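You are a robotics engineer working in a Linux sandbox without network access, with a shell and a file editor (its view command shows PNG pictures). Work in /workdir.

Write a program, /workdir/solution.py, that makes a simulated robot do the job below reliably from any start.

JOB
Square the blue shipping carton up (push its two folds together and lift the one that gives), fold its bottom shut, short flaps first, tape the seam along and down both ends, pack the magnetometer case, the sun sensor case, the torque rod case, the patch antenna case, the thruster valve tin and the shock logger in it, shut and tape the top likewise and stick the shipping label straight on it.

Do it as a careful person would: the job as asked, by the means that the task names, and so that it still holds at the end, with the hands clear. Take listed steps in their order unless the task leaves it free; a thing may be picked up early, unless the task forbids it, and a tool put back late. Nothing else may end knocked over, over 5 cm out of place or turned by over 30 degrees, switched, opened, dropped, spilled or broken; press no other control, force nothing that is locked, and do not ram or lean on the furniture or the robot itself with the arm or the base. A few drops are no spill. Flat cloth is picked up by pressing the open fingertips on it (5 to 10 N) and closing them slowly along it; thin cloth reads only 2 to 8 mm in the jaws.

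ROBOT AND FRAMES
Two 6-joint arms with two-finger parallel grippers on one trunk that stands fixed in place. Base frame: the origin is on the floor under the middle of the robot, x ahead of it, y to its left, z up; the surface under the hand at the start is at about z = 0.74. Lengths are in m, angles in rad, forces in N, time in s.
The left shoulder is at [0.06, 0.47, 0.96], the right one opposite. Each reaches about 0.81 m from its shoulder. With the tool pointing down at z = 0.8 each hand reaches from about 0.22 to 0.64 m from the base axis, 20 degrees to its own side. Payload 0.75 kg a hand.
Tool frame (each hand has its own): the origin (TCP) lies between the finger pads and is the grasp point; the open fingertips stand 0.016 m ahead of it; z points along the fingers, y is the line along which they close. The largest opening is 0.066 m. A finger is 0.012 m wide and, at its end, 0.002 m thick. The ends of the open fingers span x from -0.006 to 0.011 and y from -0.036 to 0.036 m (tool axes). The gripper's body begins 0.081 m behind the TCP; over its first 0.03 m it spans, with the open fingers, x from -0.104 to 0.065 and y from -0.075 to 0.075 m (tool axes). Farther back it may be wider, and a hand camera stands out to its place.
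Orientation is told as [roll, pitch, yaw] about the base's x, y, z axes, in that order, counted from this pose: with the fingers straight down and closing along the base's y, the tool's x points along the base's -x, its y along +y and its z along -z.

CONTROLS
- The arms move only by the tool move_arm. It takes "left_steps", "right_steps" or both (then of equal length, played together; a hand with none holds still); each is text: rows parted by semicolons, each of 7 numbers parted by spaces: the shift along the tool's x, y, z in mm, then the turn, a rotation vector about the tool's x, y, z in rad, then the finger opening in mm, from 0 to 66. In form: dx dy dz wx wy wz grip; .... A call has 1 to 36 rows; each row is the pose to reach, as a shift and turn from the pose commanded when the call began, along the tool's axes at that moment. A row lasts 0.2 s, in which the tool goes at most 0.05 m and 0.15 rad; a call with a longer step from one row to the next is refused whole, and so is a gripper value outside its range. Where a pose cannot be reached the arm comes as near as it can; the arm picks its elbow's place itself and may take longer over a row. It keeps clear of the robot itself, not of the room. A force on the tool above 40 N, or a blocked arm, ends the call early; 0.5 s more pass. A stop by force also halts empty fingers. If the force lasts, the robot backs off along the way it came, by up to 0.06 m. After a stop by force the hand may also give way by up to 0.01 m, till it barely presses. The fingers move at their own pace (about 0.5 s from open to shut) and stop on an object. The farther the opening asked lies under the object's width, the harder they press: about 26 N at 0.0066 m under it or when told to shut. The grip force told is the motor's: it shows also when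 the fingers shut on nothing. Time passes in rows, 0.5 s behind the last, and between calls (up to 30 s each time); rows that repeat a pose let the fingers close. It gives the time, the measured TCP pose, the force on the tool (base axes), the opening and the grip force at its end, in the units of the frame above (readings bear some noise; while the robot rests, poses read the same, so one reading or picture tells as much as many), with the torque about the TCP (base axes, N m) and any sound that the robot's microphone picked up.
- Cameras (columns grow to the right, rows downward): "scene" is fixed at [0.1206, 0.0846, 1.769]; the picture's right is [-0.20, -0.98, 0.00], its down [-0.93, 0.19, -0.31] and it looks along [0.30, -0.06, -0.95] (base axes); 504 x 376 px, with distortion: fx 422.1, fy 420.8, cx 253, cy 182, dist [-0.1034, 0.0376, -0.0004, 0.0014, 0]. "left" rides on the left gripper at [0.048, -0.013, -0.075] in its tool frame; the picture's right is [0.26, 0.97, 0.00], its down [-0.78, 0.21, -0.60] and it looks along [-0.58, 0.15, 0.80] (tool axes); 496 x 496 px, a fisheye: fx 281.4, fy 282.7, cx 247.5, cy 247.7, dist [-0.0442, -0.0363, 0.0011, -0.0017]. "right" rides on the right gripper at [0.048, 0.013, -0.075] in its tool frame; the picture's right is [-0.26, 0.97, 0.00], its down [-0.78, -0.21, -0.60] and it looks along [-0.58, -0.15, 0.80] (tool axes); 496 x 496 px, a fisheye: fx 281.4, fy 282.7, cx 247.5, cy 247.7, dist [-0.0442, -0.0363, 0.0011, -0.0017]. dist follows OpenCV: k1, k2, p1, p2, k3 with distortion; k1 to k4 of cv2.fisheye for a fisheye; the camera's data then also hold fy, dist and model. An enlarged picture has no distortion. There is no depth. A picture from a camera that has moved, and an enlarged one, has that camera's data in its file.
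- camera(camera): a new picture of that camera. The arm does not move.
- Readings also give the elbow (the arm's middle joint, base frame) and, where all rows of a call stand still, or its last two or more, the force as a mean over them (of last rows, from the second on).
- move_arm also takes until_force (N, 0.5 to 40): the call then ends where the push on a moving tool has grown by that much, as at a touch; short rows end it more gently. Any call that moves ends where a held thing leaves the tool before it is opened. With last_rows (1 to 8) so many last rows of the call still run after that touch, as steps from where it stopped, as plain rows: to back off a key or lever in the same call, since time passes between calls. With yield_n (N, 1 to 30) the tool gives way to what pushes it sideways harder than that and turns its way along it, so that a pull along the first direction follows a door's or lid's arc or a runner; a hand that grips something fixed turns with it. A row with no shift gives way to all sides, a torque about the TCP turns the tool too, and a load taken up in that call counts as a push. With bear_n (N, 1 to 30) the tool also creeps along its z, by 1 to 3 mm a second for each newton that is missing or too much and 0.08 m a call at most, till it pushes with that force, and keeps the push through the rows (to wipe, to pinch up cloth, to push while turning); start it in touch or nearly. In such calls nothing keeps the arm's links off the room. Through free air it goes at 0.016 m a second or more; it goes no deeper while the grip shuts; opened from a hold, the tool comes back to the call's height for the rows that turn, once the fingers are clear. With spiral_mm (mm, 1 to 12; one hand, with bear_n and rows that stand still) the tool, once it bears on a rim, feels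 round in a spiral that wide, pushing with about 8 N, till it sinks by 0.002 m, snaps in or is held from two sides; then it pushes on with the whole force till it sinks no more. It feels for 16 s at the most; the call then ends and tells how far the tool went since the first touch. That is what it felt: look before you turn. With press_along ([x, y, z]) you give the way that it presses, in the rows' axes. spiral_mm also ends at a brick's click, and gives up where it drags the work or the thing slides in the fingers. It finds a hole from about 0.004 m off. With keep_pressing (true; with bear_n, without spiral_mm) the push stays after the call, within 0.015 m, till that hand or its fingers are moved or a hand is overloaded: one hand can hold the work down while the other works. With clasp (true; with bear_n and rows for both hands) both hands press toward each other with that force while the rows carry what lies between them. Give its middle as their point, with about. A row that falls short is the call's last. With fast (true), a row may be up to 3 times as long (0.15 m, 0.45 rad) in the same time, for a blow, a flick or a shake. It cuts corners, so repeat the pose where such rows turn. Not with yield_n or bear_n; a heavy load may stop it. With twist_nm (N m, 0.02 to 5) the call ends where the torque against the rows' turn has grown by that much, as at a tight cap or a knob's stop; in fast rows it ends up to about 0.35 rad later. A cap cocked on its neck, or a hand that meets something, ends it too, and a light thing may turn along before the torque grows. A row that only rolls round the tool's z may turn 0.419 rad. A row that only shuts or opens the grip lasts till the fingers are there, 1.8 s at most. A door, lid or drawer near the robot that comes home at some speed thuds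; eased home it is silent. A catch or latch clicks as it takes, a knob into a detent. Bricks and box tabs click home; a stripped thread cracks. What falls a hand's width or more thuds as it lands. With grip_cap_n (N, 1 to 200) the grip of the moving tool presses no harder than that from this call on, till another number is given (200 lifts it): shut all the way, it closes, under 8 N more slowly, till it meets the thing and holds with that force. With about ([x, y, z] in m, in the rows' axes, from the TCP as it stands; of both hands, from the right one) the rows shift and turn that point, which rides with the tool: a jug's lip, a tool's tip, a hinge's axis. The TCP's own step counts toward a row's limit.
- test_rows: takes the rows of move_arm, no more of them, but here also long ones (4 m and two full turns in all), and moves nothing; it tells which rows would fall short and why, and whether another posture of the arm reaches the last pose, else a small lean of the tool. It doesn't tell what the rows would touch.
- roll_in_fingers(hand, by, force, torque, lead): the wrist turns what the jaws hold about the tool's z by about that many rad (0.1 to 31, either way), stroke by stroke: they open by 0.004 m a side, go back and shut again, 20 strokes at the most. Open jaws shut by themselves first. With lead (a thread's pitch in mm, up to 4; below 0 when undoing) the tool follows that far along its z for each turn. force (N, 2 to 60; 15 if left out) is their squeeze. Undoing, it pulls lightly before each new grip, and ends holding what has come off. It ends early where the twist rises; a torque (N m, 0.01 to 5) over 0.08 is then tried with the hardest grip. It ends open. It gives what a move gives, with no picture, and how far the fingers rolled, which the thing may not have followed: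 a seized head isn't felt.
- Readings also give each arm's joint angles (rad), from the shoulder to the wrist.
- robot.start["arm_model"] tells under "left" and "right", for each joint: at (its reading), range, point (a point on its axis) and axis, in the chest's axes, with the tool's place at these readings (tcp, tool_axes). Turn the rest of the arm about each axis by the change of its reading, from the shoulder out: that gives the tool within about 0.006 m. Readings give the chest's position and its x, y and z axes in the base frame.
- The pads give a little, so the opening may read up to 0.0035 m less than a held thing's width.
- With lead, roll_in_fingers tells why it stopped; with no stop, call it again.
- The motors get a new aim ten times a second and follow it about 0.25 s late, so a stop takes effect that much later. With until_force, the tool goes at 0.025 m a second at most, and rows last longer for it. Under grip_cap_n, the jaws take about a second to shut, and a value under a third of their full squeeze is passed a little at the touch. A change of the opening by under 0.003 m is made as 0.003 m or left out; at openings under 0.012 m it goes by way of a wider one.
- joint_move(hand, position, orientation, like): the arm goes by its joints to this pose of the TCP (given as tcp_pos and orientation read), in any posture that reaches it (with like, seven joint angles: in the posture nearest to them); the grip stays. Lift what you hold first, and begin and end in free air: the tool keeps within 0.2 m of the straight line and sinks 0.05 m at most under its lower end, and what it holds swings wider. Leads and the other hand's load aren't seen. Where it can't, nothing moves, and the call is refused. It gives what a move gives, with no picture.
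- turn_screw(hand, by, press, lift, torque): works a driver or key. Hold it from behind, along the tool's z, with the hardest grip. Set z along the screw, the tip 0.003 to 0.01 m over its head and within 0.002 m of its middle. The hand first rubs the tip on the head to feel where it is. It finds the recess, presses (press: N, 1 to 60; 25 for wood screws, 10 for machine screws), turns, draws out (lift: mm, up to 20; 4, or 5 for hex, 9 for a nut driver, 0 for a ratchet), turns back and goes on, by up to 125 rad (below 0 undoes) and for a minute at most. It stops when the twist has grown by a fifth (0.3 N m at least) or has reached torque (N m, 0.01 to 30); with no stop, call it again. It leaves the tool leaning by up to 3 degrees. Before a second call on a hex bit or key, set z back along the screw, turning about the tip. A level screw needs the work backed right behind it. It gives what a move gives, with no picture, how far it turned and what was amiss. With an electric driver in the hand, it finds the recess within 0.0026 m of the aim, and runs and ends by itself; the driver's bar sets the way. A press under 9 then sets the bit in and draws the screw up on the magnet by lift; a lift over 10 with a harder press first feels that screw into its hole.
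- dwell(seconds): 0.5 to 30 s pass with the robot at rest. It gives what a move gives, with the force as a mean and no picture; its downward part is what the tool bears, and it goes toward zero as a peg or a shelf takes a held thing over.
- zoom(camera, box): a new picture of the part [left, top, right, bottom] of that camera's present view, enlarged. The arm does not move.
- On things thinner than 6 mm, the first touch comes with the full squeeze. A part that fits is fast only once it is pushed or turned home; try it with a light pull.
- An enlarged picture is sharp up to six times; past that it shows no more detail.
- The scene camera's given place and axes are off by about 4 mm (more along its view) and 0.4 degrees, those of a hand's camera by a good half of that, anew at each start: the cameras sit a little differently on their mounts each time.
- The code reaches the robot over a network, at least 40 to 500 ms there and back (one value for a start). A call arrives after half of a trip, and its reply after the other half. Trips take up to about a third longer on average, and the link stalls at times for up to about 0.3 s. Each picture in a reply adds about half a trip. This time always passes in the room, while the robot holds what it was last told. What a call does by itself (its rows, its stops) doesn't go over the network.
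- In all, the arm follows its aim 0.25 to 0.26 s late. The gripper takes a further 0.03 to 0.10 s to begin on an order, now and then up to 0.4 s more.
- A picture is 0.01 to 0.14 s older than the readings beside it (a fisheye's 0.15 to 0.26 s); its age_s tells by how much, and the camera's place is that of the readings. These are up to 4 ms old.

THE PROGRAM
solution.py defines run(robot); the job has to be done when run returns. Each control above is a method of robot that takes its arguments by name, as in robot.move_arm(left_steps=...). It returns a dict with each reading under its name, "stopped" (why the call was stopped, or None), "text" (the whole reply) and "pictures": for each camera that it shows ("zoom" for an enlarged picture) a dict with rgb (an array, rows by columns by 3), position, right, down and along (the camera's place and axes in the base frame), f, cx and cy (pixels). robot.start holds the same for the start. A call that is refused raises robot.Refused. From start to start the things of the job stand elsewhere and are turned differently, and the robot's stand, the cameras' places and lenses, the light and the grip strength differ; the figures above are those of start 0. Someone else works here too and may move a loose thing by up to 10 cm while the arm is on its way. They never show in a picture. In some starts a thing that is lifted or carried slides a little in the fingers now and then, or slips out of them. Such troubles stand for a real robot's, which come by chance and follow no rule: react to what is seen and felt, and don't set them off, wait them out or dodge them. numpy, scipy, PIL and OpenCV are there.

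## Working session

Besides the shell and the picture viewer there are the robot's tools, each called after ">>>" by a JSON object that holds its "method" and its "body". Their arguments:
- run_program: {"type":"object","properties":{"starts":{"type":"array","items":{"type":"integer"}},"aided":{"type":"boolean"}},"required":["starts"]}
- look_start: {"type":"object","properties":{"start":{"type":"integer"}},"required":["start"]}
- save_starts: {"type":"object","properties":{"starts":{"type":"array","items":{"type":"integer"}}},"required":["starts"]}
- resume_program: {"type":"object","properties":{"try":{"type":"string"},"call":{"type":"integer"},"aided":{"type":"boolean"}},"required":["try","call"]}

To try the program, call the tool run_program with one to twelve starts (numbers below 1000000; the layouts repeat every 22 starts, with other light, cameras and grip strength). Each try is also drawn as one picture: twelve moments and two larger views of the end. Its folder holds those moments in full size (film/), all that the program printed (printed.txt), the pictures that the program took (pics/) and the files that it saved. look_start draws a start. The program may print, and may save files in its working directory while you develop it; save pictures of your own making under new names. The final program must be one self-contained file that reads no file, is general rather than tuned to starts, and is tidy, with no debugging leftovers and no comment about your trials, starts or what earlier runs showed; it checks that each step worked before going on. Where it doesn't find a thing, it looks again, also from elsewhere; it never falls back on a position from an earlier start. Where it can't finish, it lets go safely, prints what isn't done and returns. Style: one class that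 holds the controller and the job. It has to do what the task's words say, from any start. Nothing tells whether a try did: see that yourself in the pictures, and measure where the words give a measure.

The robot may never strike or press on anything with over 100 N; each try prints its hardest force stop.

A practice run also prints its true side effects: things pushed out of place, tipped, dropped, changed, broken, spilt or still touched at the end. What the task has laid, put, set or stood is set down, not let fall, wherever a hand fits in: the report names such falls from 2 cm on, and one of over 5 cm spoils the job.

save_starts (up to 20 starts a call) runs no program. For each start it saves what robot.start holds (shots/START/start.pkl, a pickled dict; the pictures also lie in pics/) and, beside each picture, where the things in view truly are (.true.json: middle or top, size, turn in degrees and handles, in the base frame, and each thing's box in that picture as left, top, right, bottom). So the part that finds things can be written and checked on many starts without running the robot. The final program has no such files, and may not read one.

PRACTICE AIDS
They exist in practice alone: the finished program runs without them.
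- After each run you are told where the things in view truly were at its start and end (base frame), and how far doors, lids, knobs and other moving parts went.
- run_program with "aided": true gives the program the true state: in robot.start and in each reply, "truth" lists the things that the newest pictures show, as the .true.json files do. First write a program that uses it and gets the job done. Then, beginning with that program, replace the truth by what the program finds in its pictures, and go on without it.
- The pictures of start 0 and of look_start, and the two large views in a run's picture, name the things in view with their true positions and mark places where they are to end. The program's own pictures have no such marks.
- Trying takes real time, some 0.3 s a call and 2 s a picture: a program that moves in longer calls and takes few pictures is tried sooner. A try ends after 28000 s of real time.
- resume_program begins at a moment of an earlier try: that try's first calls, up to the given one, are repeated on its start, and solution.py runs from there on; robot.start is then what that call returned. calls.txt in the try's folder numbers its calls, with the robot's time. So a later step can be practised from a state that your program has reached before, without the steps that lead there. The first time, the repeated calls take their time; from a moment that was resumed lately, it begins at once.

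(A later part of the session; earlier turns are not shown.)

```bash
cd /workdir/src; cat 00_head.py 05_shapes.py
```

```text
"""Square up, tape, pack and label a shipping carton with two arms.

Poses are 4 x 4 matrices in the base frame. A hand's pose is that of the point between its fingertips.
"""
import itertools
import math

import cv2
import numpy as np
from scipy.sparse.csgraph import dijkstra
from scipy.spatial.distance import cdist
from scipy.spatial.transform import Rotation

LEFT, RIGHT = HANDS = ("left", "right")
OTHER = {LEFT: RIGHT, RIGHT: LEFT}
UP = np.array([0.0, 0.0, 1.0])
TABLE = 0.74
rad = math.radians


class Failed(Exception):
    """A step of the job could not be done."""


# ---------------------------------------------------------------- geometry

def vec(*values):
    return np.array(values, float)


def unit(v):
    return np.asarray(v, float) / np.linalg.norm(v, axis=-1, keepdims=True)


def heading(angle):
    return vec(math.cos(angle), math.sin(angle), 0)


def azimuth(v):
    return math.atan2(v[1], v[0])


def wrap(angle, period=2 * math.pi):
    return (angle + period / 2) % period - period / 2


def rot(rotvec):
    return cv2.Rodrigues(np.asarray(rotvec, float))[0]


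def rotvec(R):
    return Rotation.from_matrix(R).as_rotvec()


def pose(p=(0, 0, 0), R=None):
    T = np.eye(4)
    T[:3, 3] = p
    if R is not None:
        T[:3, :3] = R
    return T


def facing(p, z, x=None, y=None):
    """The pose at p with this z axis and with its x or y axis as near as can be to the one given."""
    z = unit(z)
    x = unit(np.cross(y if x is None else np.cross(z, x), z))
    return pose(p, np.column_stack([x, np.cross(z, x), z]))


def upright(p, yaw):
    return pose(p, rot(UP * yaw))


def apply(T, points):
    return np.asarray(points, float) @ T[:3, :3].T + T[:3, 3]


def inverse(T):
    return pose(-T[:3, :3].T @ T[:3, 3], T[:3, :3].T)


def shifted(T, by):
    return pose(by) @ T


def backed(T, by):
    """The hand pose drawn back along its fingers."""
    return T @ pose((0, 0, -by))


def pitched(degrees):
    return pose(R=rot((0, rad(degrees), 0)))


def rolled(degrees):
    return pose(R=rot((rad(degrees), 0, 0)))


def turned(T, by, about):
    R = rot(by)
    return pose(about - R @ about, R) @ T


def blend(A, B, t):
    return pose(A[:3, 3] + (B[:3, 3] - A[:3, 3]) * t, A[:3, :3] @ rot(rotvec(A[:3, :3].T @ B[:3, :3]) * t))


def pointing(p, toward, tilt, **axis):
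    """A hand at p whose fingers point down, but tilted by so many degrees toward a level direction."""
    return facing(p, toward * math.sin(rad(tilt)) - UP * math.cos(rad(tilt)), **axis)


def apart(A, B):
    """Distance and angle between two poses."""
    return np.linalg.norm(B[:3, 3] - A[:3, 3]), np.linalg.norm(rotvec(A[:3, :3].T @ B[:3, :3]))


# ---------------------------------------------------------------- the arms
# Joints: azimuth, shoulder, elbow, forearm roll, wrist bend, tool roll; right-handed on both arms.

SHOULDER = {LEFT: vec(0.06, 0.47, 0.96), RIGHT: vec(0.06, -0.47, 0.96)}
JOINT_SIGN = {LEFT: vec(-1, 1, 1, -1, 1, -1), RIGHT: np.ones(6)}
JOINT_LOW = vec(-3.054, -1.815, 0.035, -3.054, -1.833, -3.054)
JOINT_HIGH = vec(3.054, 1.222, 3.107, 3.054, 2.199, 3.054)
PARK = {LEFT: vec(1, -0.75, 2.2, 0, 1.55, 0), RIGHT: vec(-1, -0.75, 2.2, 0, 1.55, 0)}
SWING = vec(0.5, 0.5, 0.4, 0.2, 0.2, 0.15)  # about how far each joint moves the hand, in m a rad
UPPER_ARM, FOREARM, HAND, TIP = vec(0.06, 0, 0.3), 0.3, 0.2157, 0.016
FINGERS_DOWN = np.diag([-1.0, 1.0, -1.0])
OPEN = 0.066
COMPLIANCE = vec(0.0062, 0.005, 0.0045, 0.011, 0.008, 0.05)  # rad a N m
NO_LOAD = (0, (0, 0, 0))


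def chain(hand, q):
    """The fingertip pose, and a point on and the axis of each joint."""
    R, frames = np.eye(3), []
    for angle, axis in zip(q, np.eye(3)[[2, 1, 1, 2, 1, 2]]):
        R = R @ rot(axis * angle)
        frames.append((R, R @ axis))
    elbow = SHOULDER[hand] + frames[1][0] @ UPPER_ARM
    wrist = elbow + frames[2][0][:, 2] * FOREARM
    points = np.array([SHOULDER[hand], SHOULDER[hand], elbow, wrist, wrist, wrist])
    return pose(wrist + R[:, 2] * HAND, R), points, np.array([axis for _, axis in frames])


def forward(hand, q):
    return chain(hand, q)[0]


def joint_room(q):
    return min((q - JOINT_LOW).min(), (JOINT_HIGH - q).min())


def spare_reach(hand, T):
    return np.linalg.norm(UPPER_ARM) + FOREARM - math.dist(backed(T, HAND)[:3, 3], SHOULDER[hand])


def postures(hand, T):
    """The two sets of joint angles that give a fingertip pose, or none if it is too far or too near."""
    w = backed(T, HAND)[:3, 3] - SHOULDER[hand]
    d, upper, crank = np.linalg.norm(w), np.linalg.norm(UPPER_ARM), math.atan2(UPPER_ARM[0], UPPER_ARM[2])
    if not 0.1 < d < upper + FOREARM - 0.003:
        return []
    shoulder = math.atan2(math.hypot(w[0], w[1]), w[2]) - crank
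    shoulder -= math.acos((upper ** 2 + d ** 2 - FOREARM ** 2) / (2 * upper * d))
    elbow = math.pi + crank - math.acos((upper ** 2 + FOREARM ** 2 - d ** 2) / (2 * upper * FOREARM))
    M = (rot(UP * azimuth(w)) @ rot((0, shoulder + elbow, 0))).T @ T[:3, :3]
    q = vec(azimuth(w), shoulder, elbow, math.atan2(M[1, 2], M[0, 2]), math.acos(np.clip(M[2, 2], -1, 1)),
            math.atan2(M[2, 1], -M[2, 0]))
    return sorted([q, wrap(q * vec(1, 1, 1, 1, -1, 1) + vec(0, 0, 0, math.pi, 0, math.pi))], key=lambda q: abs(q[3]))


def solve(hand, T, near=None):
    """Joint angles within their limits for a fingertip pose, nearest to the ones given, or None."""
    if near is None:
        return next((q for q in postures(hand, T) if joint_room(q) > 0.12), None)
    q = min((near + wrap(q - near) for q in postures(hand, T)), key=lambda q: np.abs(q - near).sum(), default=None)
    return q if q is not None and joint_room(q) > 0.03 else None


def rehearse(hand, poses, gap=None, start=None, least=0):
    """How easily an arm follows poses, from 0 (not at all) to 1, and the joint angles to begin with.

    What counts is the least of its room in the joints, its spare reach, the bend of its wrist and its gap to things.
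    """
    best, steps = (0, None), [(poses[0], True)]
    for A, B in zip(poses, poses[1:]):
        parts = 1 + int(np.dot(apart(A, B), (16, 4)))
        steps += [(blend(A, B, k / parts), False) for k in range(1, parts)] + [(B, True)]
    for q in postures(hand, poses[0]) if start is None else [start]:
        first, ease = q, 1 - 0.01 * np.abs(q[3::2]).sum()
        for T, key in steps:
            q = solve(hand, T, q)
            if q is None:
                break
            ease = min(ease, joint_room(q) / 0.3, spare_reach(hand, T) / 0.04, q[4] * np.sign(first[4]) / 0.25,
                       gap(q) / 0.02 if gap and key else 1)
            if ease <= max(best[0], least):
                break
        else:
            best = ease, first
    return best


def drag(hand, q, side, load):
    """How far each motor's aim has to lead its joint to bear the arm's weight and a load, and to beat friction."""
    T, points, axes = chain(hand, q)
    masses = (((points[1] + points[2]) / 2, 1.2, 2), ((points[2] + points[3]) / 2, 0.9, 3), (points[3], 0.5, 4),
              (apply(T, (-0.01, 0, 0.08 - HAND)), 0.9, 6))
    weight = sum((np.cross(at - points, -9.81 * mass * UP) * axes).sum(1) * (np.arange(6) < borne_by)
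                 for at, mass, borne_by in masses)
    carried = (np.cross(apply(T, load[1]) - points, -9.81 * load[0] * UP) * axes).sum(1)
    friction = vec(2.7, 10 + 0.85 * abs(weight[1]) + 2.5 * abs(carried[1]), 9.6, 3.2, 4.8, 3.6)
    return (friction * side - vec(0, 2.3, 1.4, 11, 6, 0) * weight) / 1000 - vec(0, 0.0049, 0.0105, 0, 0, 0) * carried



# ---------------------------------------------------------------- shapes
# The robot is a set of balls (x, y, z, radius). A thing is a set of boxes, each its middle and three half edges.

CORNERS = np.array([(x, y, z) for x in (-1, 1) for y in (-1, 1) for z in (-1, 1)])
EDGES = np.array([(a, b) for a in range(8) for b in range(a) if a ^ b in (1, 2, 4)])


def beads(*capsules):
    """Balls strung closely along capsules that are given as (from, to, radius)."""
    return np.array([[*p, r] for a, b, r in capsules
                     for p in np.linspace(a, b, 1 + math.ceil(math.dist(a, b) / max(r, 0.012)))])


def box(middle, size):
    return np.array([[middle, *np.diag(size) / 2]], float)


def placed(T, boxes):
    return np.concatenate([apply(T, boxes[:, :1]), boxes[:, 1:] @ T[:3, :3].T], axis=1)


def drum(middle, radius, height, sides=24):
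    slat = box((0, 0, 0), (2 * radius * math.cos(math.pi / sides / 2), 2 * math.pi * radius / sides, height))
    return np.vstack([placed(upright(middle, 2 * math.pi * k / sides), slat) for k in range(sides // 2)])


def corners(boxes):
    return boxes[:, :1] + CORNERS @ boxes[:, 1:]


def balls_round(boxes, radius=0.012):
    """Balls along the edges of boxes."""
    return beads(*[(a, b, radius) for a, b in corners(boxes)[:, EDGES].reshape(-1, 2, 3)]) * (1, 1, 1, 0.3)


def clearance(balls, boxes):
    half = np.linalg.norm(boxes[:, 1:], axis=2)
    axes = boxes[:, 1:] / half[..., None]
    local = (balls[:, :3] @ axes.reshape(-1, 3).T).reshape(len(balls), -1, 3) - (axes * boxes[:, :1]).sum(2)
    return (np.linalg.norm(np.maximum(np.abs(local) - half, 0), axis=2) - balls[:, 3:]).min()


FINGER = beads(((0.002, 0.001, -0.006), (-0.018, 0.01, -0.05), 0.007),
               ((0.002, 0.001, -0.006), (0.01, 0.01, -0.05), 0.007),
               ((-0.018, 0.01, -0.05), (-0.028, 0.018, -0.085), 0.012),
               ((0.01, 0.01, -0.05), (0.012, 0.018, -0.085), 0.012))
PALM = beads(((-0.022, -0.06, -0.112), (-0.022, 0.06, -0.112), 0.015),
             ((0.01, -0.06, -0.112), (0.01, 0.06, -0.112), 0.015),
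             ((-0.004, 0, -0.135), (0, 0, -0.2), 0.04),
             ((-0.04, 0, -0.145), (-0.086, 0, -0.13), 0.03),
             ((0.03, 0, -0.115), (0.05, 0, -0.098), 0.016))


def finger_balls(opening):
    finger = FINGER + (0, opening / 2, 0, 0)
    return np.vstack([finger, finger * (1, -1, 1, 1)])


def arm_balls(hand, q, opening, *held):
    """The fingers, the rest of the gripper, what it holds, and the arm."""
    T, (shoulder, _, elbow, wrist, _, _), _ = chain(hand, q)
    near = np.vstack([finger_balls(opening), PALM, *held])
    links = np.vstack([np.linspace(shoulder, elbow, 7), np.linspace(elbow, wrist, 9)])
    return np.vstack([np.c_[apply(T, near[:, :3]), near[:, 3]], np.c_[links, [0.06] * 8 + [0.04] * 8]])


# The carton's frame lies in its middle, x along its length and z toward the flaps that are worked on.
# Its sides are counted from the long one at -y, anticlockwise. Flaps are at 0 when straight and at 90 degrees when shut.
CARD, LENGTH, WIDTH, FLAP = 0.0035, 0.24, 0.17, 0.0855
HINGE, SLOT = (0.0505, 0.047), (0.0024, 0.004)
SQUARE = rad(90)
ASTRIDE, CLASP = 0.036, 0.06  # the openings with which the fingers span a fold and hold the carton


def carton_boxes(shear, upper, lower):
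    side = WIDTH * heading(shear)
    nooks = np.array([vec(x * LENGTH, 0, 0) + y * side for x, y in ((-1, -1), (1, -1), (1, 1), (-1, 1))]) / 2
    boxes = []
    for i, (a, b) in enumerate(zip(nooks, np.roll(nooks, -1, 0))):
        along = unit(b - a)
        out = vec(along[1], -along[0], 0)
        middle = (a + b + out * CARD) / 2
        boxes.append([middle, (b - a) / 2 + along * 0.001, UP * HINGE[i % 2], out * CARD / 2])
        for z, angle in ((UP, upper[i]), (-UP, lower)):
            flap = (z * math.cos(angle) - out * math.sin(angle)) * FLAP / 2
            boxes.append([middle + z * HINGE[i % 2] + flap, (b - a) / 2 - along * SLOT[i % 2], flap,
                          (out * math.cos(angle) + z * math.sin(angle)) * CARD / 2])
    return np.array(boxes)


CARTON, GUN, LABEL = "carton", "tape gun", "shipping label"
ITEMS = {"magnetometer case": (0.075, 0.05, 0.028), "sun sensor case": (0.07, 0.045, 0.026),
         "torque rod case": (0.1, 0.028, 0.028), "patch antenna case": (0.055, 0.052, 0.022),
         "thruster valve tin": (0.048, 0.048, 0.032), "shock logger": (0.06, 0.036, 0.02)}
MAGNETOMETER, SUN_SENSOR, ROD, ANTENNA, TIN, LOGGER = ITEMS
ROLLER = vec(0.141, -0.049, 0)
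SHAPES = {name: box((0, 0, 0), size) for name, size in ITEMS.items()}
SHAPES[TIN] = drum((0, 0, 0), ITEMS[TIN][0] / 2, ITEMS[TIN][2])
SHAPES[LABEL] = box((0, 0, 0), (0.114, 0.076, 0.0004))
SHAPES[GUN] = np.vstack([box((-0.0866, -0.017, 0.001), (0.13, 0.0185, 0.03)), drum((0.037, 0.01, 0), 0.053, 0.0535),
                         drum(ROLLER, 0.0115, 0.0565, 8),
                         placed(upright((0.092, 0.016, 0), rad(-61)), box((0, 0, 0), (0.078, 0.001, 0.053))),
                         placed(upright((0.13, -0.029, 0), rad(-29)), box((0, 0, 0), (0.045, 0.001, 0.053)))])
OUTLINES = {**SHAPES, **{name: box((0, 0, 0), np.subtract(size, 0.0016)) for name, size in ITEMS.items()},
            TIN: drum((0, 0, ITEMS[TIN][2] / 2 - 0.0005), ITEMS[TIN][0] / 2, 0.001)}
HEIGHTS = {GUN: 0.029, LABEL: 0.075, **{name: size[2] / 2 for name, size in ITEMS.items()}}
FEEDER = box((0.028, 0, -0.039), (0.125, 0.125, 0.074))
PLATFORM = box((-0.12, 0, 0.533), (0.6, 1.4, 0.6))
WORKTOP = ((0.2, -0.72), (0.85, 0.72))
```

```bash
cd /workdir/src; cat 30_motion.py 55_carry.py 60_flaps.py y.py
```

```text
class Packer:
    """The controller and the job."""

    def __init__(self, robot):
        self.robot = robot
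        self.reading = robot.start
        self.state = np.zeros(sum(len(spread) for spread in SPREADS.values()))
        self.doubt = np.diag(np.concatenate(list(SPREADS.values())) ** 2)
        self.base, self.lower_flaps, self.packed, self.ease = {}, 0, [], 0
        self.fixtures = {"platform": PLATFORM, "table": box((0.7, 0, TABLE - 0.1), (1.1, 2.4, 0.2))}
        self.held = {hand: [] for hand in HANDS}
        self.grip = {hand: OPEN for hand in HANDS}
        self.load = {hand: NO_LOAD for hand in HANDS}
        self.sent, self.joints, self.side, self.stance = {}, {}, {}, {}
        self.lenses = robot.start["pictures"]
        self.mounts = {hand: inverse(self.read_pose(hand)) @ camera_pose(self.lenses[hand]) for hand in HANDS}
        self.random = np.random.default_rng(0)
        for hand in HANDS:
            self.hold_still(hand)

    # ------------------------------------------------------------ moving

    def call(self, control, **arguments):
        reply = getattr(self.robot, control)(**arguments)
        if "left_tcp_pos" in reply:
            self.reading = reply
        return reply

    def read_pose(self, hand):
        R = Rotation.from_euler("xyz", self.reading[hand + "_orientation"]).as_matrix() @ FINGERS_DOWN
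        return backed(pose(self.reading[hand + "_tcp_pos"], R), -TIP)

    def read_joints(self, hand):
        q = np.delete(self.reading[hand + "_joint angles"], 2) * JOINT_SIGN[hand]
        exact = solve(hand, self.read_pose(hand), q)
        return q if exact is None else exact

    def hold_still(self, hand):
        """Command the hand to stay where it is, so that the pose that further rows start from is known."""
        q = self.joints[hand] = self.read_joints(hand)
        self.side[hand] = np.zeros(6)
        self.sent[hand] = forward(hand, q + drag(hand, q, self.side[hand], self.load[hand]))
        T = backed(self.sent[hand], TIP)
        self.call("joint_move", hand=hand, position=T[:3, 3].tolist(), like=np.insert(q * JOINT_SIGN[hand], 2, 0).tolist(),
                  orientation=Rotation.from_matrix(T[:3, :3] @ FINGERS_DOWN).as_euler("xyz").tolist())

    def offsets(self, hand):
        return self.state[PART["zero", hand]] + self.state[PART["play", hand]]

    def at(self, hand):
        """Where the hand truly is."""
        return forward(hand, self.read_joints(hand) + self.offsets(hand))

    def aim(self, hand):
        """Where the hand was last told to be."""
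        return forward(hand, self.joints[hand] + self.offsets(hand))

    def lag(self, hand):
        """How far something holds the fingertips off their aim."""
        return self.at(hand)[:3, 3] - self.aim(hand)[:3, 3]

    def gap(self, hand):
        return self.reading[hand + "_finger_gap"]

    def send(self, rows, **options):
        """Play rows of (joint angles, opening) for one hand or both. Tells whether they ran to their end."""
        aims = {}
        for hand in rows:
            aims[hand] = [(self.sent[hand], self.grip[hand])]
            for q, opening in rows[hand]:
                self.side[hand] = np.clip(self.side[hand] + (q - self.joints[hand]) / 0.0015, -1, 1)
                self.joints[hand], self.grip[hand] = q, opening
                aims[hand].append((forward(hand, q + drag(hand, q, self.side[hand], self.load[hand])), opening))
        fine = {hand: [] for hand in rows}
        for i in range(len(aims[hand]) - 1):
            steps = [apart(backed(a[i][0], TIP), backed(a[i + 1][0], TIP)) for a in aims.values()]
            parts = 1 + int((np.array(steps) / (0.048, 0.145)).max())
            for hand, a in aims.items():
                fine[hand] += [(blend(a[i][0], a[i + 1][0], (k + 1) / parts), a[i + 1][1]) for k in range(parts)]
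        for first in range(0, len(fine[hand]), 36):
            text = {}
            for hand in rows:
                origin, lines = inverse(backed(self.sent[hand], TIP)), []
                for T, opening in fine[hand][first:first + 36]:
                    step = origin @ backed(T, TIP)
                    numbers = [*step[:3, 3] * 1000, *rotvec(step[:3, :3]), min(opening, OPEN) * 1000]
                    lines.append(" ".join(f"{n:.5f}" for n in numbers))
                    self.sent[hand] = T
                text[hand + "_steps"] = "; ".join(lines)
            if self.call("move_arm", **text, **options)["stopped"]:
                for hand in rows:
                    self.hold_still(hand)
                return False
        return True

    def move(self, paths, speed=0.15, rest=0, **options):
        """Lead one hand or both through key poses, each a pose or a pair of pose and opening."""
        keys = {}
        for hand, path in paths.items():
            keys[hand] = [(self.aim(hand), self.grip[hand])]
            for key in path if isinstance(path, list) else [path]:
                keys[hand].append(key if isinstance(key, tuple) else (key, keys[hand][-1][1]))
        rows = {hand: [(self.joints[hand], None)] for hand in paths}
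        for i in range(len(keys[hand]) - 1):
            steps = [apart(k[i][0], k[i + 1][0]) for k in keys.values()]
            parts = 1 + int((np.array(steps) / (0.2 * speed, min(0.125, 1.2 * speed))).max())
            for hand, k in keys.items():
                for part in range(parts):
                    T = blend(k[i][0], k[i + 1][0], (part + 1) / parts)
                    q = solve(hand, T, rows[hand][-1][0] + self.offsets(hand))
                    if q is None:
                        raise Failed(f"the {hand} hand can't reach {np.round(T[:3, 3], 2)}")
                    rows[hand].append((q - self.offsets(hand), k[i + 1][1]))
        return self.send({hand: r[1:] + r[-1:] * rest for hand, r in rows.items()}, **options)

    def pressing(self, hand, T, force):
        """The aim that makes the soft arm push with a force while its fingertips are at a pose."""
        q = solve(hand, T, self.posture(hand))
        if q is None:
            return T
        _, points, axes = chain(hand, q)
        return forward(hand, q + COMPLIANCE * (np.cross(T[:3, 3] - points, force) * axes).sum(1))

    def set_grip(self, openings, **options):
        return self.send({hand: [(self.joints[hand], g)] * 3 for hand, g in openings.items()}, **options)

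    # ------------------------------------------------------------ finding a way

    def surroundings(self, *but):
        """The boxes of all that is known to stand about, save the things named."""
        return np.vstack([boxes for name, boxes in self.fixtures.items() if name not in but]
                         + [self.boxes(name) for name in self.base if name not in but])

    def posture(self, hand):
        return self.joints[hand] + self.offsets(hand)

    def room(self, hand, *but, opening=None):
        """A function that tells how far the arm, at some joint angles, keeps from all but the things or the arm named."""
        boxes, other = self.surroundings(*but), OTHER[hand]
        other = arm_balls(other, PARK[other] if other in but else self.posture(other), self.grip[other], *self.held[other])

        def gap(q):
            balls = arm_balls(hand, q, self.grip[hand] if opening is None else opening, *self.held[hand])
            return min(clearance(balls, boxes), (cdist(balls[:, :3], other[:, :3]) - balls[:, 3:] - other[:, 3]).min())
        return gap

    def way(self, hand, goal, opening):
        """The shortest clear way to some joint angles that is found among postures round its two ends."""
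        start, gap = self.posture(hand), self.room(hand, opening=opening)
        ends = [(forward(hand, q), q, gap(q)) for q in (start, goal)]

        def clear(q):
            T = forward(hand, q)
            needed = min(0.035, *[own - 0.004 + 0.2 * np.dot(apart(T, end), (1, 0.1)) for end, _, own in ends])
            return joint_room(q) > 0.03 and gap(q) > needed

        def stops():
            for end, q, _ in ends:
                for by in (0.06, 0.12, 0.2):
                    for T in (backed(end, by), shifted(end, UP * by), shifted(backed(end, by), UP * by)):
                        yield solve(hand, T, q)
            for _ in range(60):
                q = start + (goal - start) * self.random.random()
                q[:3] += (PARK[hand] - q)[:3] * self.random.random(3) ** 2
                yield q + self.random.normal(0, 0.2, 6)

        nodes, checked, more = [start, goal], {}, stops()
        while True:
            cost = cdist(np.multiply(nodes, SWING), np.multiply(nodes, SWING)) + 0.05
            for pair, good in checked.items():
                cost[pair] *= good
            before, route = dijkstra(cost, indices=0, return_predecessors=True)[1], [1]
            while route[0] > 0:
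                route.insert(0, before[route[0]])
            if route[0] < 0:
                fresh = [q for q in more if q is not None and clear(q)]
                if not fresh:
                    return None
                nodes += fresh
                continue
            for pair in zip(route, route[1:]):
                if pair not in checked:
                    checked[pair] = all(map(clear, np.linspace(*[nodes[i] for i in pair], 3 + int(cost[pair] / 0.02))))
                if not checked[pair]:
                    break
            else:
                return [nodes[i] for i in route]

    def travel(self, hand, goal, opening=None, near=None, speed=0.2):
        """Take the hand through free air to a pose or to joint angles."""
        q = goal if np.ndim(goal) == 1 else solve(hand, goal, near)
        opening = self.grip[hand] if opening is None else opening
        way = q is not None and self.way(hand, q, opening)
        if not way:
            raise Failed(f"there is no clear way for the {hand} hand")
        self.forget(("play", hand))
        rows = []
        for a, b in zip(way, way[1:]):
            poses = [forward(hand, q) for q in np.linspace(a, b, 9)]
            parts = 1 + int(8 * (np.array(list(map(apart, poses, poses[1:]))) / (0.2 * speed, 0.65 * speed)).max())
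            rows += [(q - self.offsets(hand), opening) for q in np.linspace(a, b, parts + 1)[1:]]
        if not self.send({hand: rows}):
            raise Failed(f"the {hand} hand was stopped on its way")

    def park(self, *hands):
        for hand in hands:
            if np.abs(self.joints[hand] - PARK[hand]).max() > 0.2:
                self.travel(hand, PARK[hand])

    def easiest(self, what, choices, paths, *but, opening=None, least=0, most=0.9):
        """Of several choices the one whose paths, given for each hand, are easiest; the earlier of equal ones.

        Gives that choice and, for each hand, the joint angles to begin with; self.ease tells how easy it is.
        """
        gaps = {hand: self.room(hand, *HANDS, *but, opening=opening) for hand in HANDS}
        self.ease, best = least, None
        for choice in choices:
            if self.ease >= most:
                break
            tried = {hand: rehearse(hand, poses, gaps[hand], least=self.ease) for hand, poses in paths(choice).items()}
            ease = min(most, *[ease for ease, _ in tried.values()])
            if ease > self.ease * (1.05 if best else 1):
                self.ease, best = ease, (choice, {hand: q for hand, (_, q) in tried.items()})
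        if not best:
            raise Failed(f"there is no room to {what}")
        return best

    # ------------------------------------------------------------ moving the carton

    def hull(self):
        """The box round the square carton with its upper flaps straight, in its own frame."""
        points = corners(carton_boxes(SQUARE, np.zeros(4), self.lower_flaps)).reshape(-1, 3)
        return box((points.min(0) + points.max(0)) / 2, np.ptp(points, axis=0))

    def resting(self, T, lift=0.0):
        """A pose of the carton, raised or lowered until its lowest point is so high over the table."""
        return shifted(T, UP * (TABLE + lift - corners(placed(T, self.hull()))[..., 2].min()))

    def spots(self, places, roll=0):
        """The carton's poses at places (x, y, yaw), with x counted from as near to the robot as the table allows."""
        near = max(self.edge + 0.085, 0.35)
        return [self.resting(upright((near + x, y, 0), rad(yaw)) @ rolled(roll)) for x, y, yaw in places]

    def see_carton(self, flaps=None):
        """Measure where the squared carton is, with its upper flaps at about these angles."""
        self.loosen(CARTON, 0.015, 0.1)
        if flaps is not None:
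            self.forget(FOLDS, [0.04] + [0.15] * 4, np.radians((90, *flaps)))
        if not self.see(CARTON, SCENE, 0.02):
            self.find(CARTON, around(self.where(CARTON)[:3, 3], 0.15))

    def roll_over(self, spots):
        """Lift the carton by its short walls and give it a quarter roll. Only the fingers' very ends hold by friction."""
        def grasps(side, start, goal):
            middle = sum(T[2, :3] * (0.87 - T[2, 3]) for T in (start, goal)).clip((0, -0.042, -0.03), (0, 0.042, 0.03))
            return [facing(middle + (side * (LENGTH / 2 + CARD), 0, 0), (-side, 0, 0), y=(0, sign, 0)) @ pitched(pitch)
                    for pitch in (8, 0, -8) for sign in (1, -1)]

        self.carry(spots, grasps, CLASP, CLASP, 0.04, 10)

    def slide_shut(self, spots):
        """Slide the shut carton with each hand astride a corner."""
        def grasps(side, *_):
            out = side * unit((1, -1, 0))
            tip = side * vec(LENGTH / 2 + CARD, -WIDTH / 2 - CARD, 0) + out * (0.005 - CLASP / 2) + UP * 0.02
            return [pointing(tip, -out, tilt, y=np.cross(UP, out) * sign) for tilt in (55, 40) for sign in (1, -1)]

        self.carry(spots, grasps, CLASP, CLASP)

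    def slide_open(self, spots, then):
        """Slide the carton by its two standing long flaps."""
        def grasps(side, *_):
            return [pointing(vec(side * along, -side * (WIDTH + CARD) / 2, HINGE[0] + FLAP - 0.035), vec(-side, 0, 0), tilt,
                             y=(0, sign, 0)) for along, tilt in ((0.06, 20), (0.06, 0), (0.08, 40), (0, 0)) for sign in (1, -1)]

        self.carry(spots, grasps, 0.04, 0, 0.003, then=then)

    def carry(self, spots, grasps, wide, narrow, lift=0.0, squeeze=0, then=None):
        """Take the carton in both hands to the best of some spots; then(T) tells how easy the next steps are at one."""
        others = balls_round(self.surroundings(CARTON, "table", "platform"))
        way = {}

        def course(goal):
            start = self.resting(self.where(CARTON))
            between = [self.resting(blend(start, goal, t), lift) for t in np.linspace(0, 1, 9)]
            return [start, *between, self.resting(goal, min(lift, 0.006)), goal]

        def path(grasp, steps):
            poses = [T @ grasp for T in steps[:1] + steps[1:-2:2] + steps[-1:]]
            return [backed(poses[0], back), *poses, backed(poses[-1], back)]

        def plan():
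            best = 0, None
            for goal in spots:
                steps, tried = course(goal), {}
                gaps = [clearance(others, placed(T, self.hull())) for T in steps[3:]]
                ease = min(1, 0.2 + min(gaps) / 0.02, gaps[-1] / 0.025)
                try:
                    for hand, side in zip(HANDS, (1, -1)):
                        tried[hand] = self.easiest("hold the carton", grasps(side, steps[0], goal),
                                                   lambda grasp: {hand: path(grasp, steps)}, CARTON,
                                                   opening=wide, least=best[0] * 1.1, most=ease)
                        ease = self.ease
                except Failed:
                    continue
                ease = min(ease, then(goal)) if then else ease
                if ease > best[0]:
                    best = ease, dict(tried, goal=goal)
                if ease > 0.7:
                    break
            if not best[0]:
                raise Failed("there is no way to move the carton")
            way.update(best[1])
            return {hand: (way[hand][1][hand], wide) for hand in HANDS}

        def holding(poses):
            return {hand: [self.pressing(hand, T @ way[hand][0], -side * squeeze * T[:3, 0]) for T in poses]
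                    for hand, side in zip(HANDS, (1, -1))}

        def beside(T, *gaps):
            return {hand: [backed(T @ way[hand][0], gap) for gap in gaps] for hand in HANDS}

        back = 0.035 if narrow else 0.06
        self.approach(CARTON, plan)
        steps = course(way["goal"])
        self.move(beside(steps[0], 0.008), 0.06)
        self.move(holding(steps[:1]), 0.025)
        self.set_grip(dict.fromkeys(HANDS, narrow))
        if self.move(holding(steps[1:-1]), 0.08):
            self.move(holding(steps[-1:]), 0.02, rest=1)
        self.set_grip(dict.fromkeys(HANDS, wide))
        self.move(beside(steps[-1], 0.003, back), 0.05)
        self.expect(CARTON, steps[-1])
        self.park(*HANDS)
        self.see_carton(self.flaps())

    # ------------------------------------------------------------ folding the flaps

    def flaps(self):
        return np.degrees(self.state[PART[FOLDS]][1:])

    def at_short_flap(self, hand, T, angle, lean, out=0.0):
        """The inner finger of an open hand on the short flap on its side, and the way in which that flap gives."""
        inward, across = T[:3, 0] * (-1 if hand == LEFT else 1), T[:3, 1]
        along, onward = [inward * math.sin(a) + UP * math.cos(a) for a in (rad(angle), rad(angle + 90))]
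        tip = T[:3, 3] - inward * (LENGTH + CARD) / 2 + UP * HINGE[1] + along * 0.05 - onward * (0.003 + out)
        H = pointing(tip, inward, np.interp(angle, (0, 70), (42, 33)), y=T[:3, 0])
        H = H @ pose((0, 0.03 if hand == LEFT else -0.03, 0), rot((0, rad(lean), 0)))
        return H, onward

    def short_flap_path(self, hand, T, lean):
        return ([self.at_short_flap(hand, T, 0, lean, 0.035)[0]]
                + [self.at_short_flap(hand, T, angle, lean)[0] for angle in (0, 45, 90, 140)])

    def fold_short_flaps(self):
        """Push both short flaps in together, and hold them far past shut until they stay shut."""
        leans = {}

        def plan():
            goals = {}
            for hand in HANDS:
                leans[hand], q = self.easiest("fold the short flaps", (0, -12, 12, -24),
                                              lambda lean: {hand: self.short_flap_path(hand, self.where(CARTON), lean)},
                                              CARTON, opening=0.06)
                goals[hand] = q[hand], 0.06
            return goals

        def push(angles, share, out=0.0, speed=0.06):
            paths = {hand: [] for hand in HANDS}
            for hand, angle in itertools.product(HANDS, angles):
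                H, onward = self.at_short_flap(hand, self.where(CARTON), angle, leans[hand], out)
                paths[hand].append(self.pressing(hand, H, onward * share * np.interp(angle, (0, 120, 136), (0, 5, 9))))
            return self.move(paths, speed)

        for seconds in (15, 30, 30):
            self.approach(CARTON, plan)
            if push(range(0, 137, 8), 1):
                self.call("dwell", seconds=seconds)
            push(range(128, 70, -12), 0.3)
            self.move({hand: shifted(self.aim(hand), UP * 0.09) for hand in HANDS})
            self.forget(FOLDS, value=np.radians((90, 0, 85, 0, 85)))
            self.park(*HANDS)
            self.see_carton((0, 85, 0, 85))
            if self.flaps()[1::2].min() > 76:
                return
        raise Failed("the short flaps don't stay shut")
ACROSS = [(x, y, yaw) for x, yaw in ((0, 90), (0.03, 90), (0, 105), (0, 75), (0.07, 90)) for y in (-0.04, 0, -0.08, -0.12, -0.16, 0.04)]
DIAG = [(x, y, yaw) for x, yaw in ((0, 145), (0, 135), (0.03, 135)) for y in (-0.1, -0.14, -0.06, -0.18)]
def up(s): s.roll_over(s.spots(ACROSS))
def shorts(s): s.fold_short_flaps()
def diag(s): s.slide_open(s.spots(DIAG), None)
def back(s): s.slide_shut(s.spots(ACROSS))
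def taped(s): s.forget(FOLDS, [EXACT] * 5, np.radians((90, 90, 90, 90, 90)))
def relabel(s): s.lower_flaps = SQUARE; s.expect(CARTON, s.where(CARTON) @ pose(R=rot((math.pi, 0, 0)))); s.forget(FOLDS, [EXACT] * 5, np.radians((90, 0, 0, 0, 0)))
def lay(s): s.roll_over([T for pair in zip(s.spots(ACROSS, 90), s.spots(ACROSS, -90)) for T in pair])
def run(robot):
    if os.environ.get('DRY'): stages(robot, 'survey', 'square_up', up, shorts, diag, taped, back, relabel, lay, up, shorts, diag)
    else: stages(robot, 'see_lying', traced(up), '>up', shorts, '>sh', traced(diag), '>di', load='sq')
```

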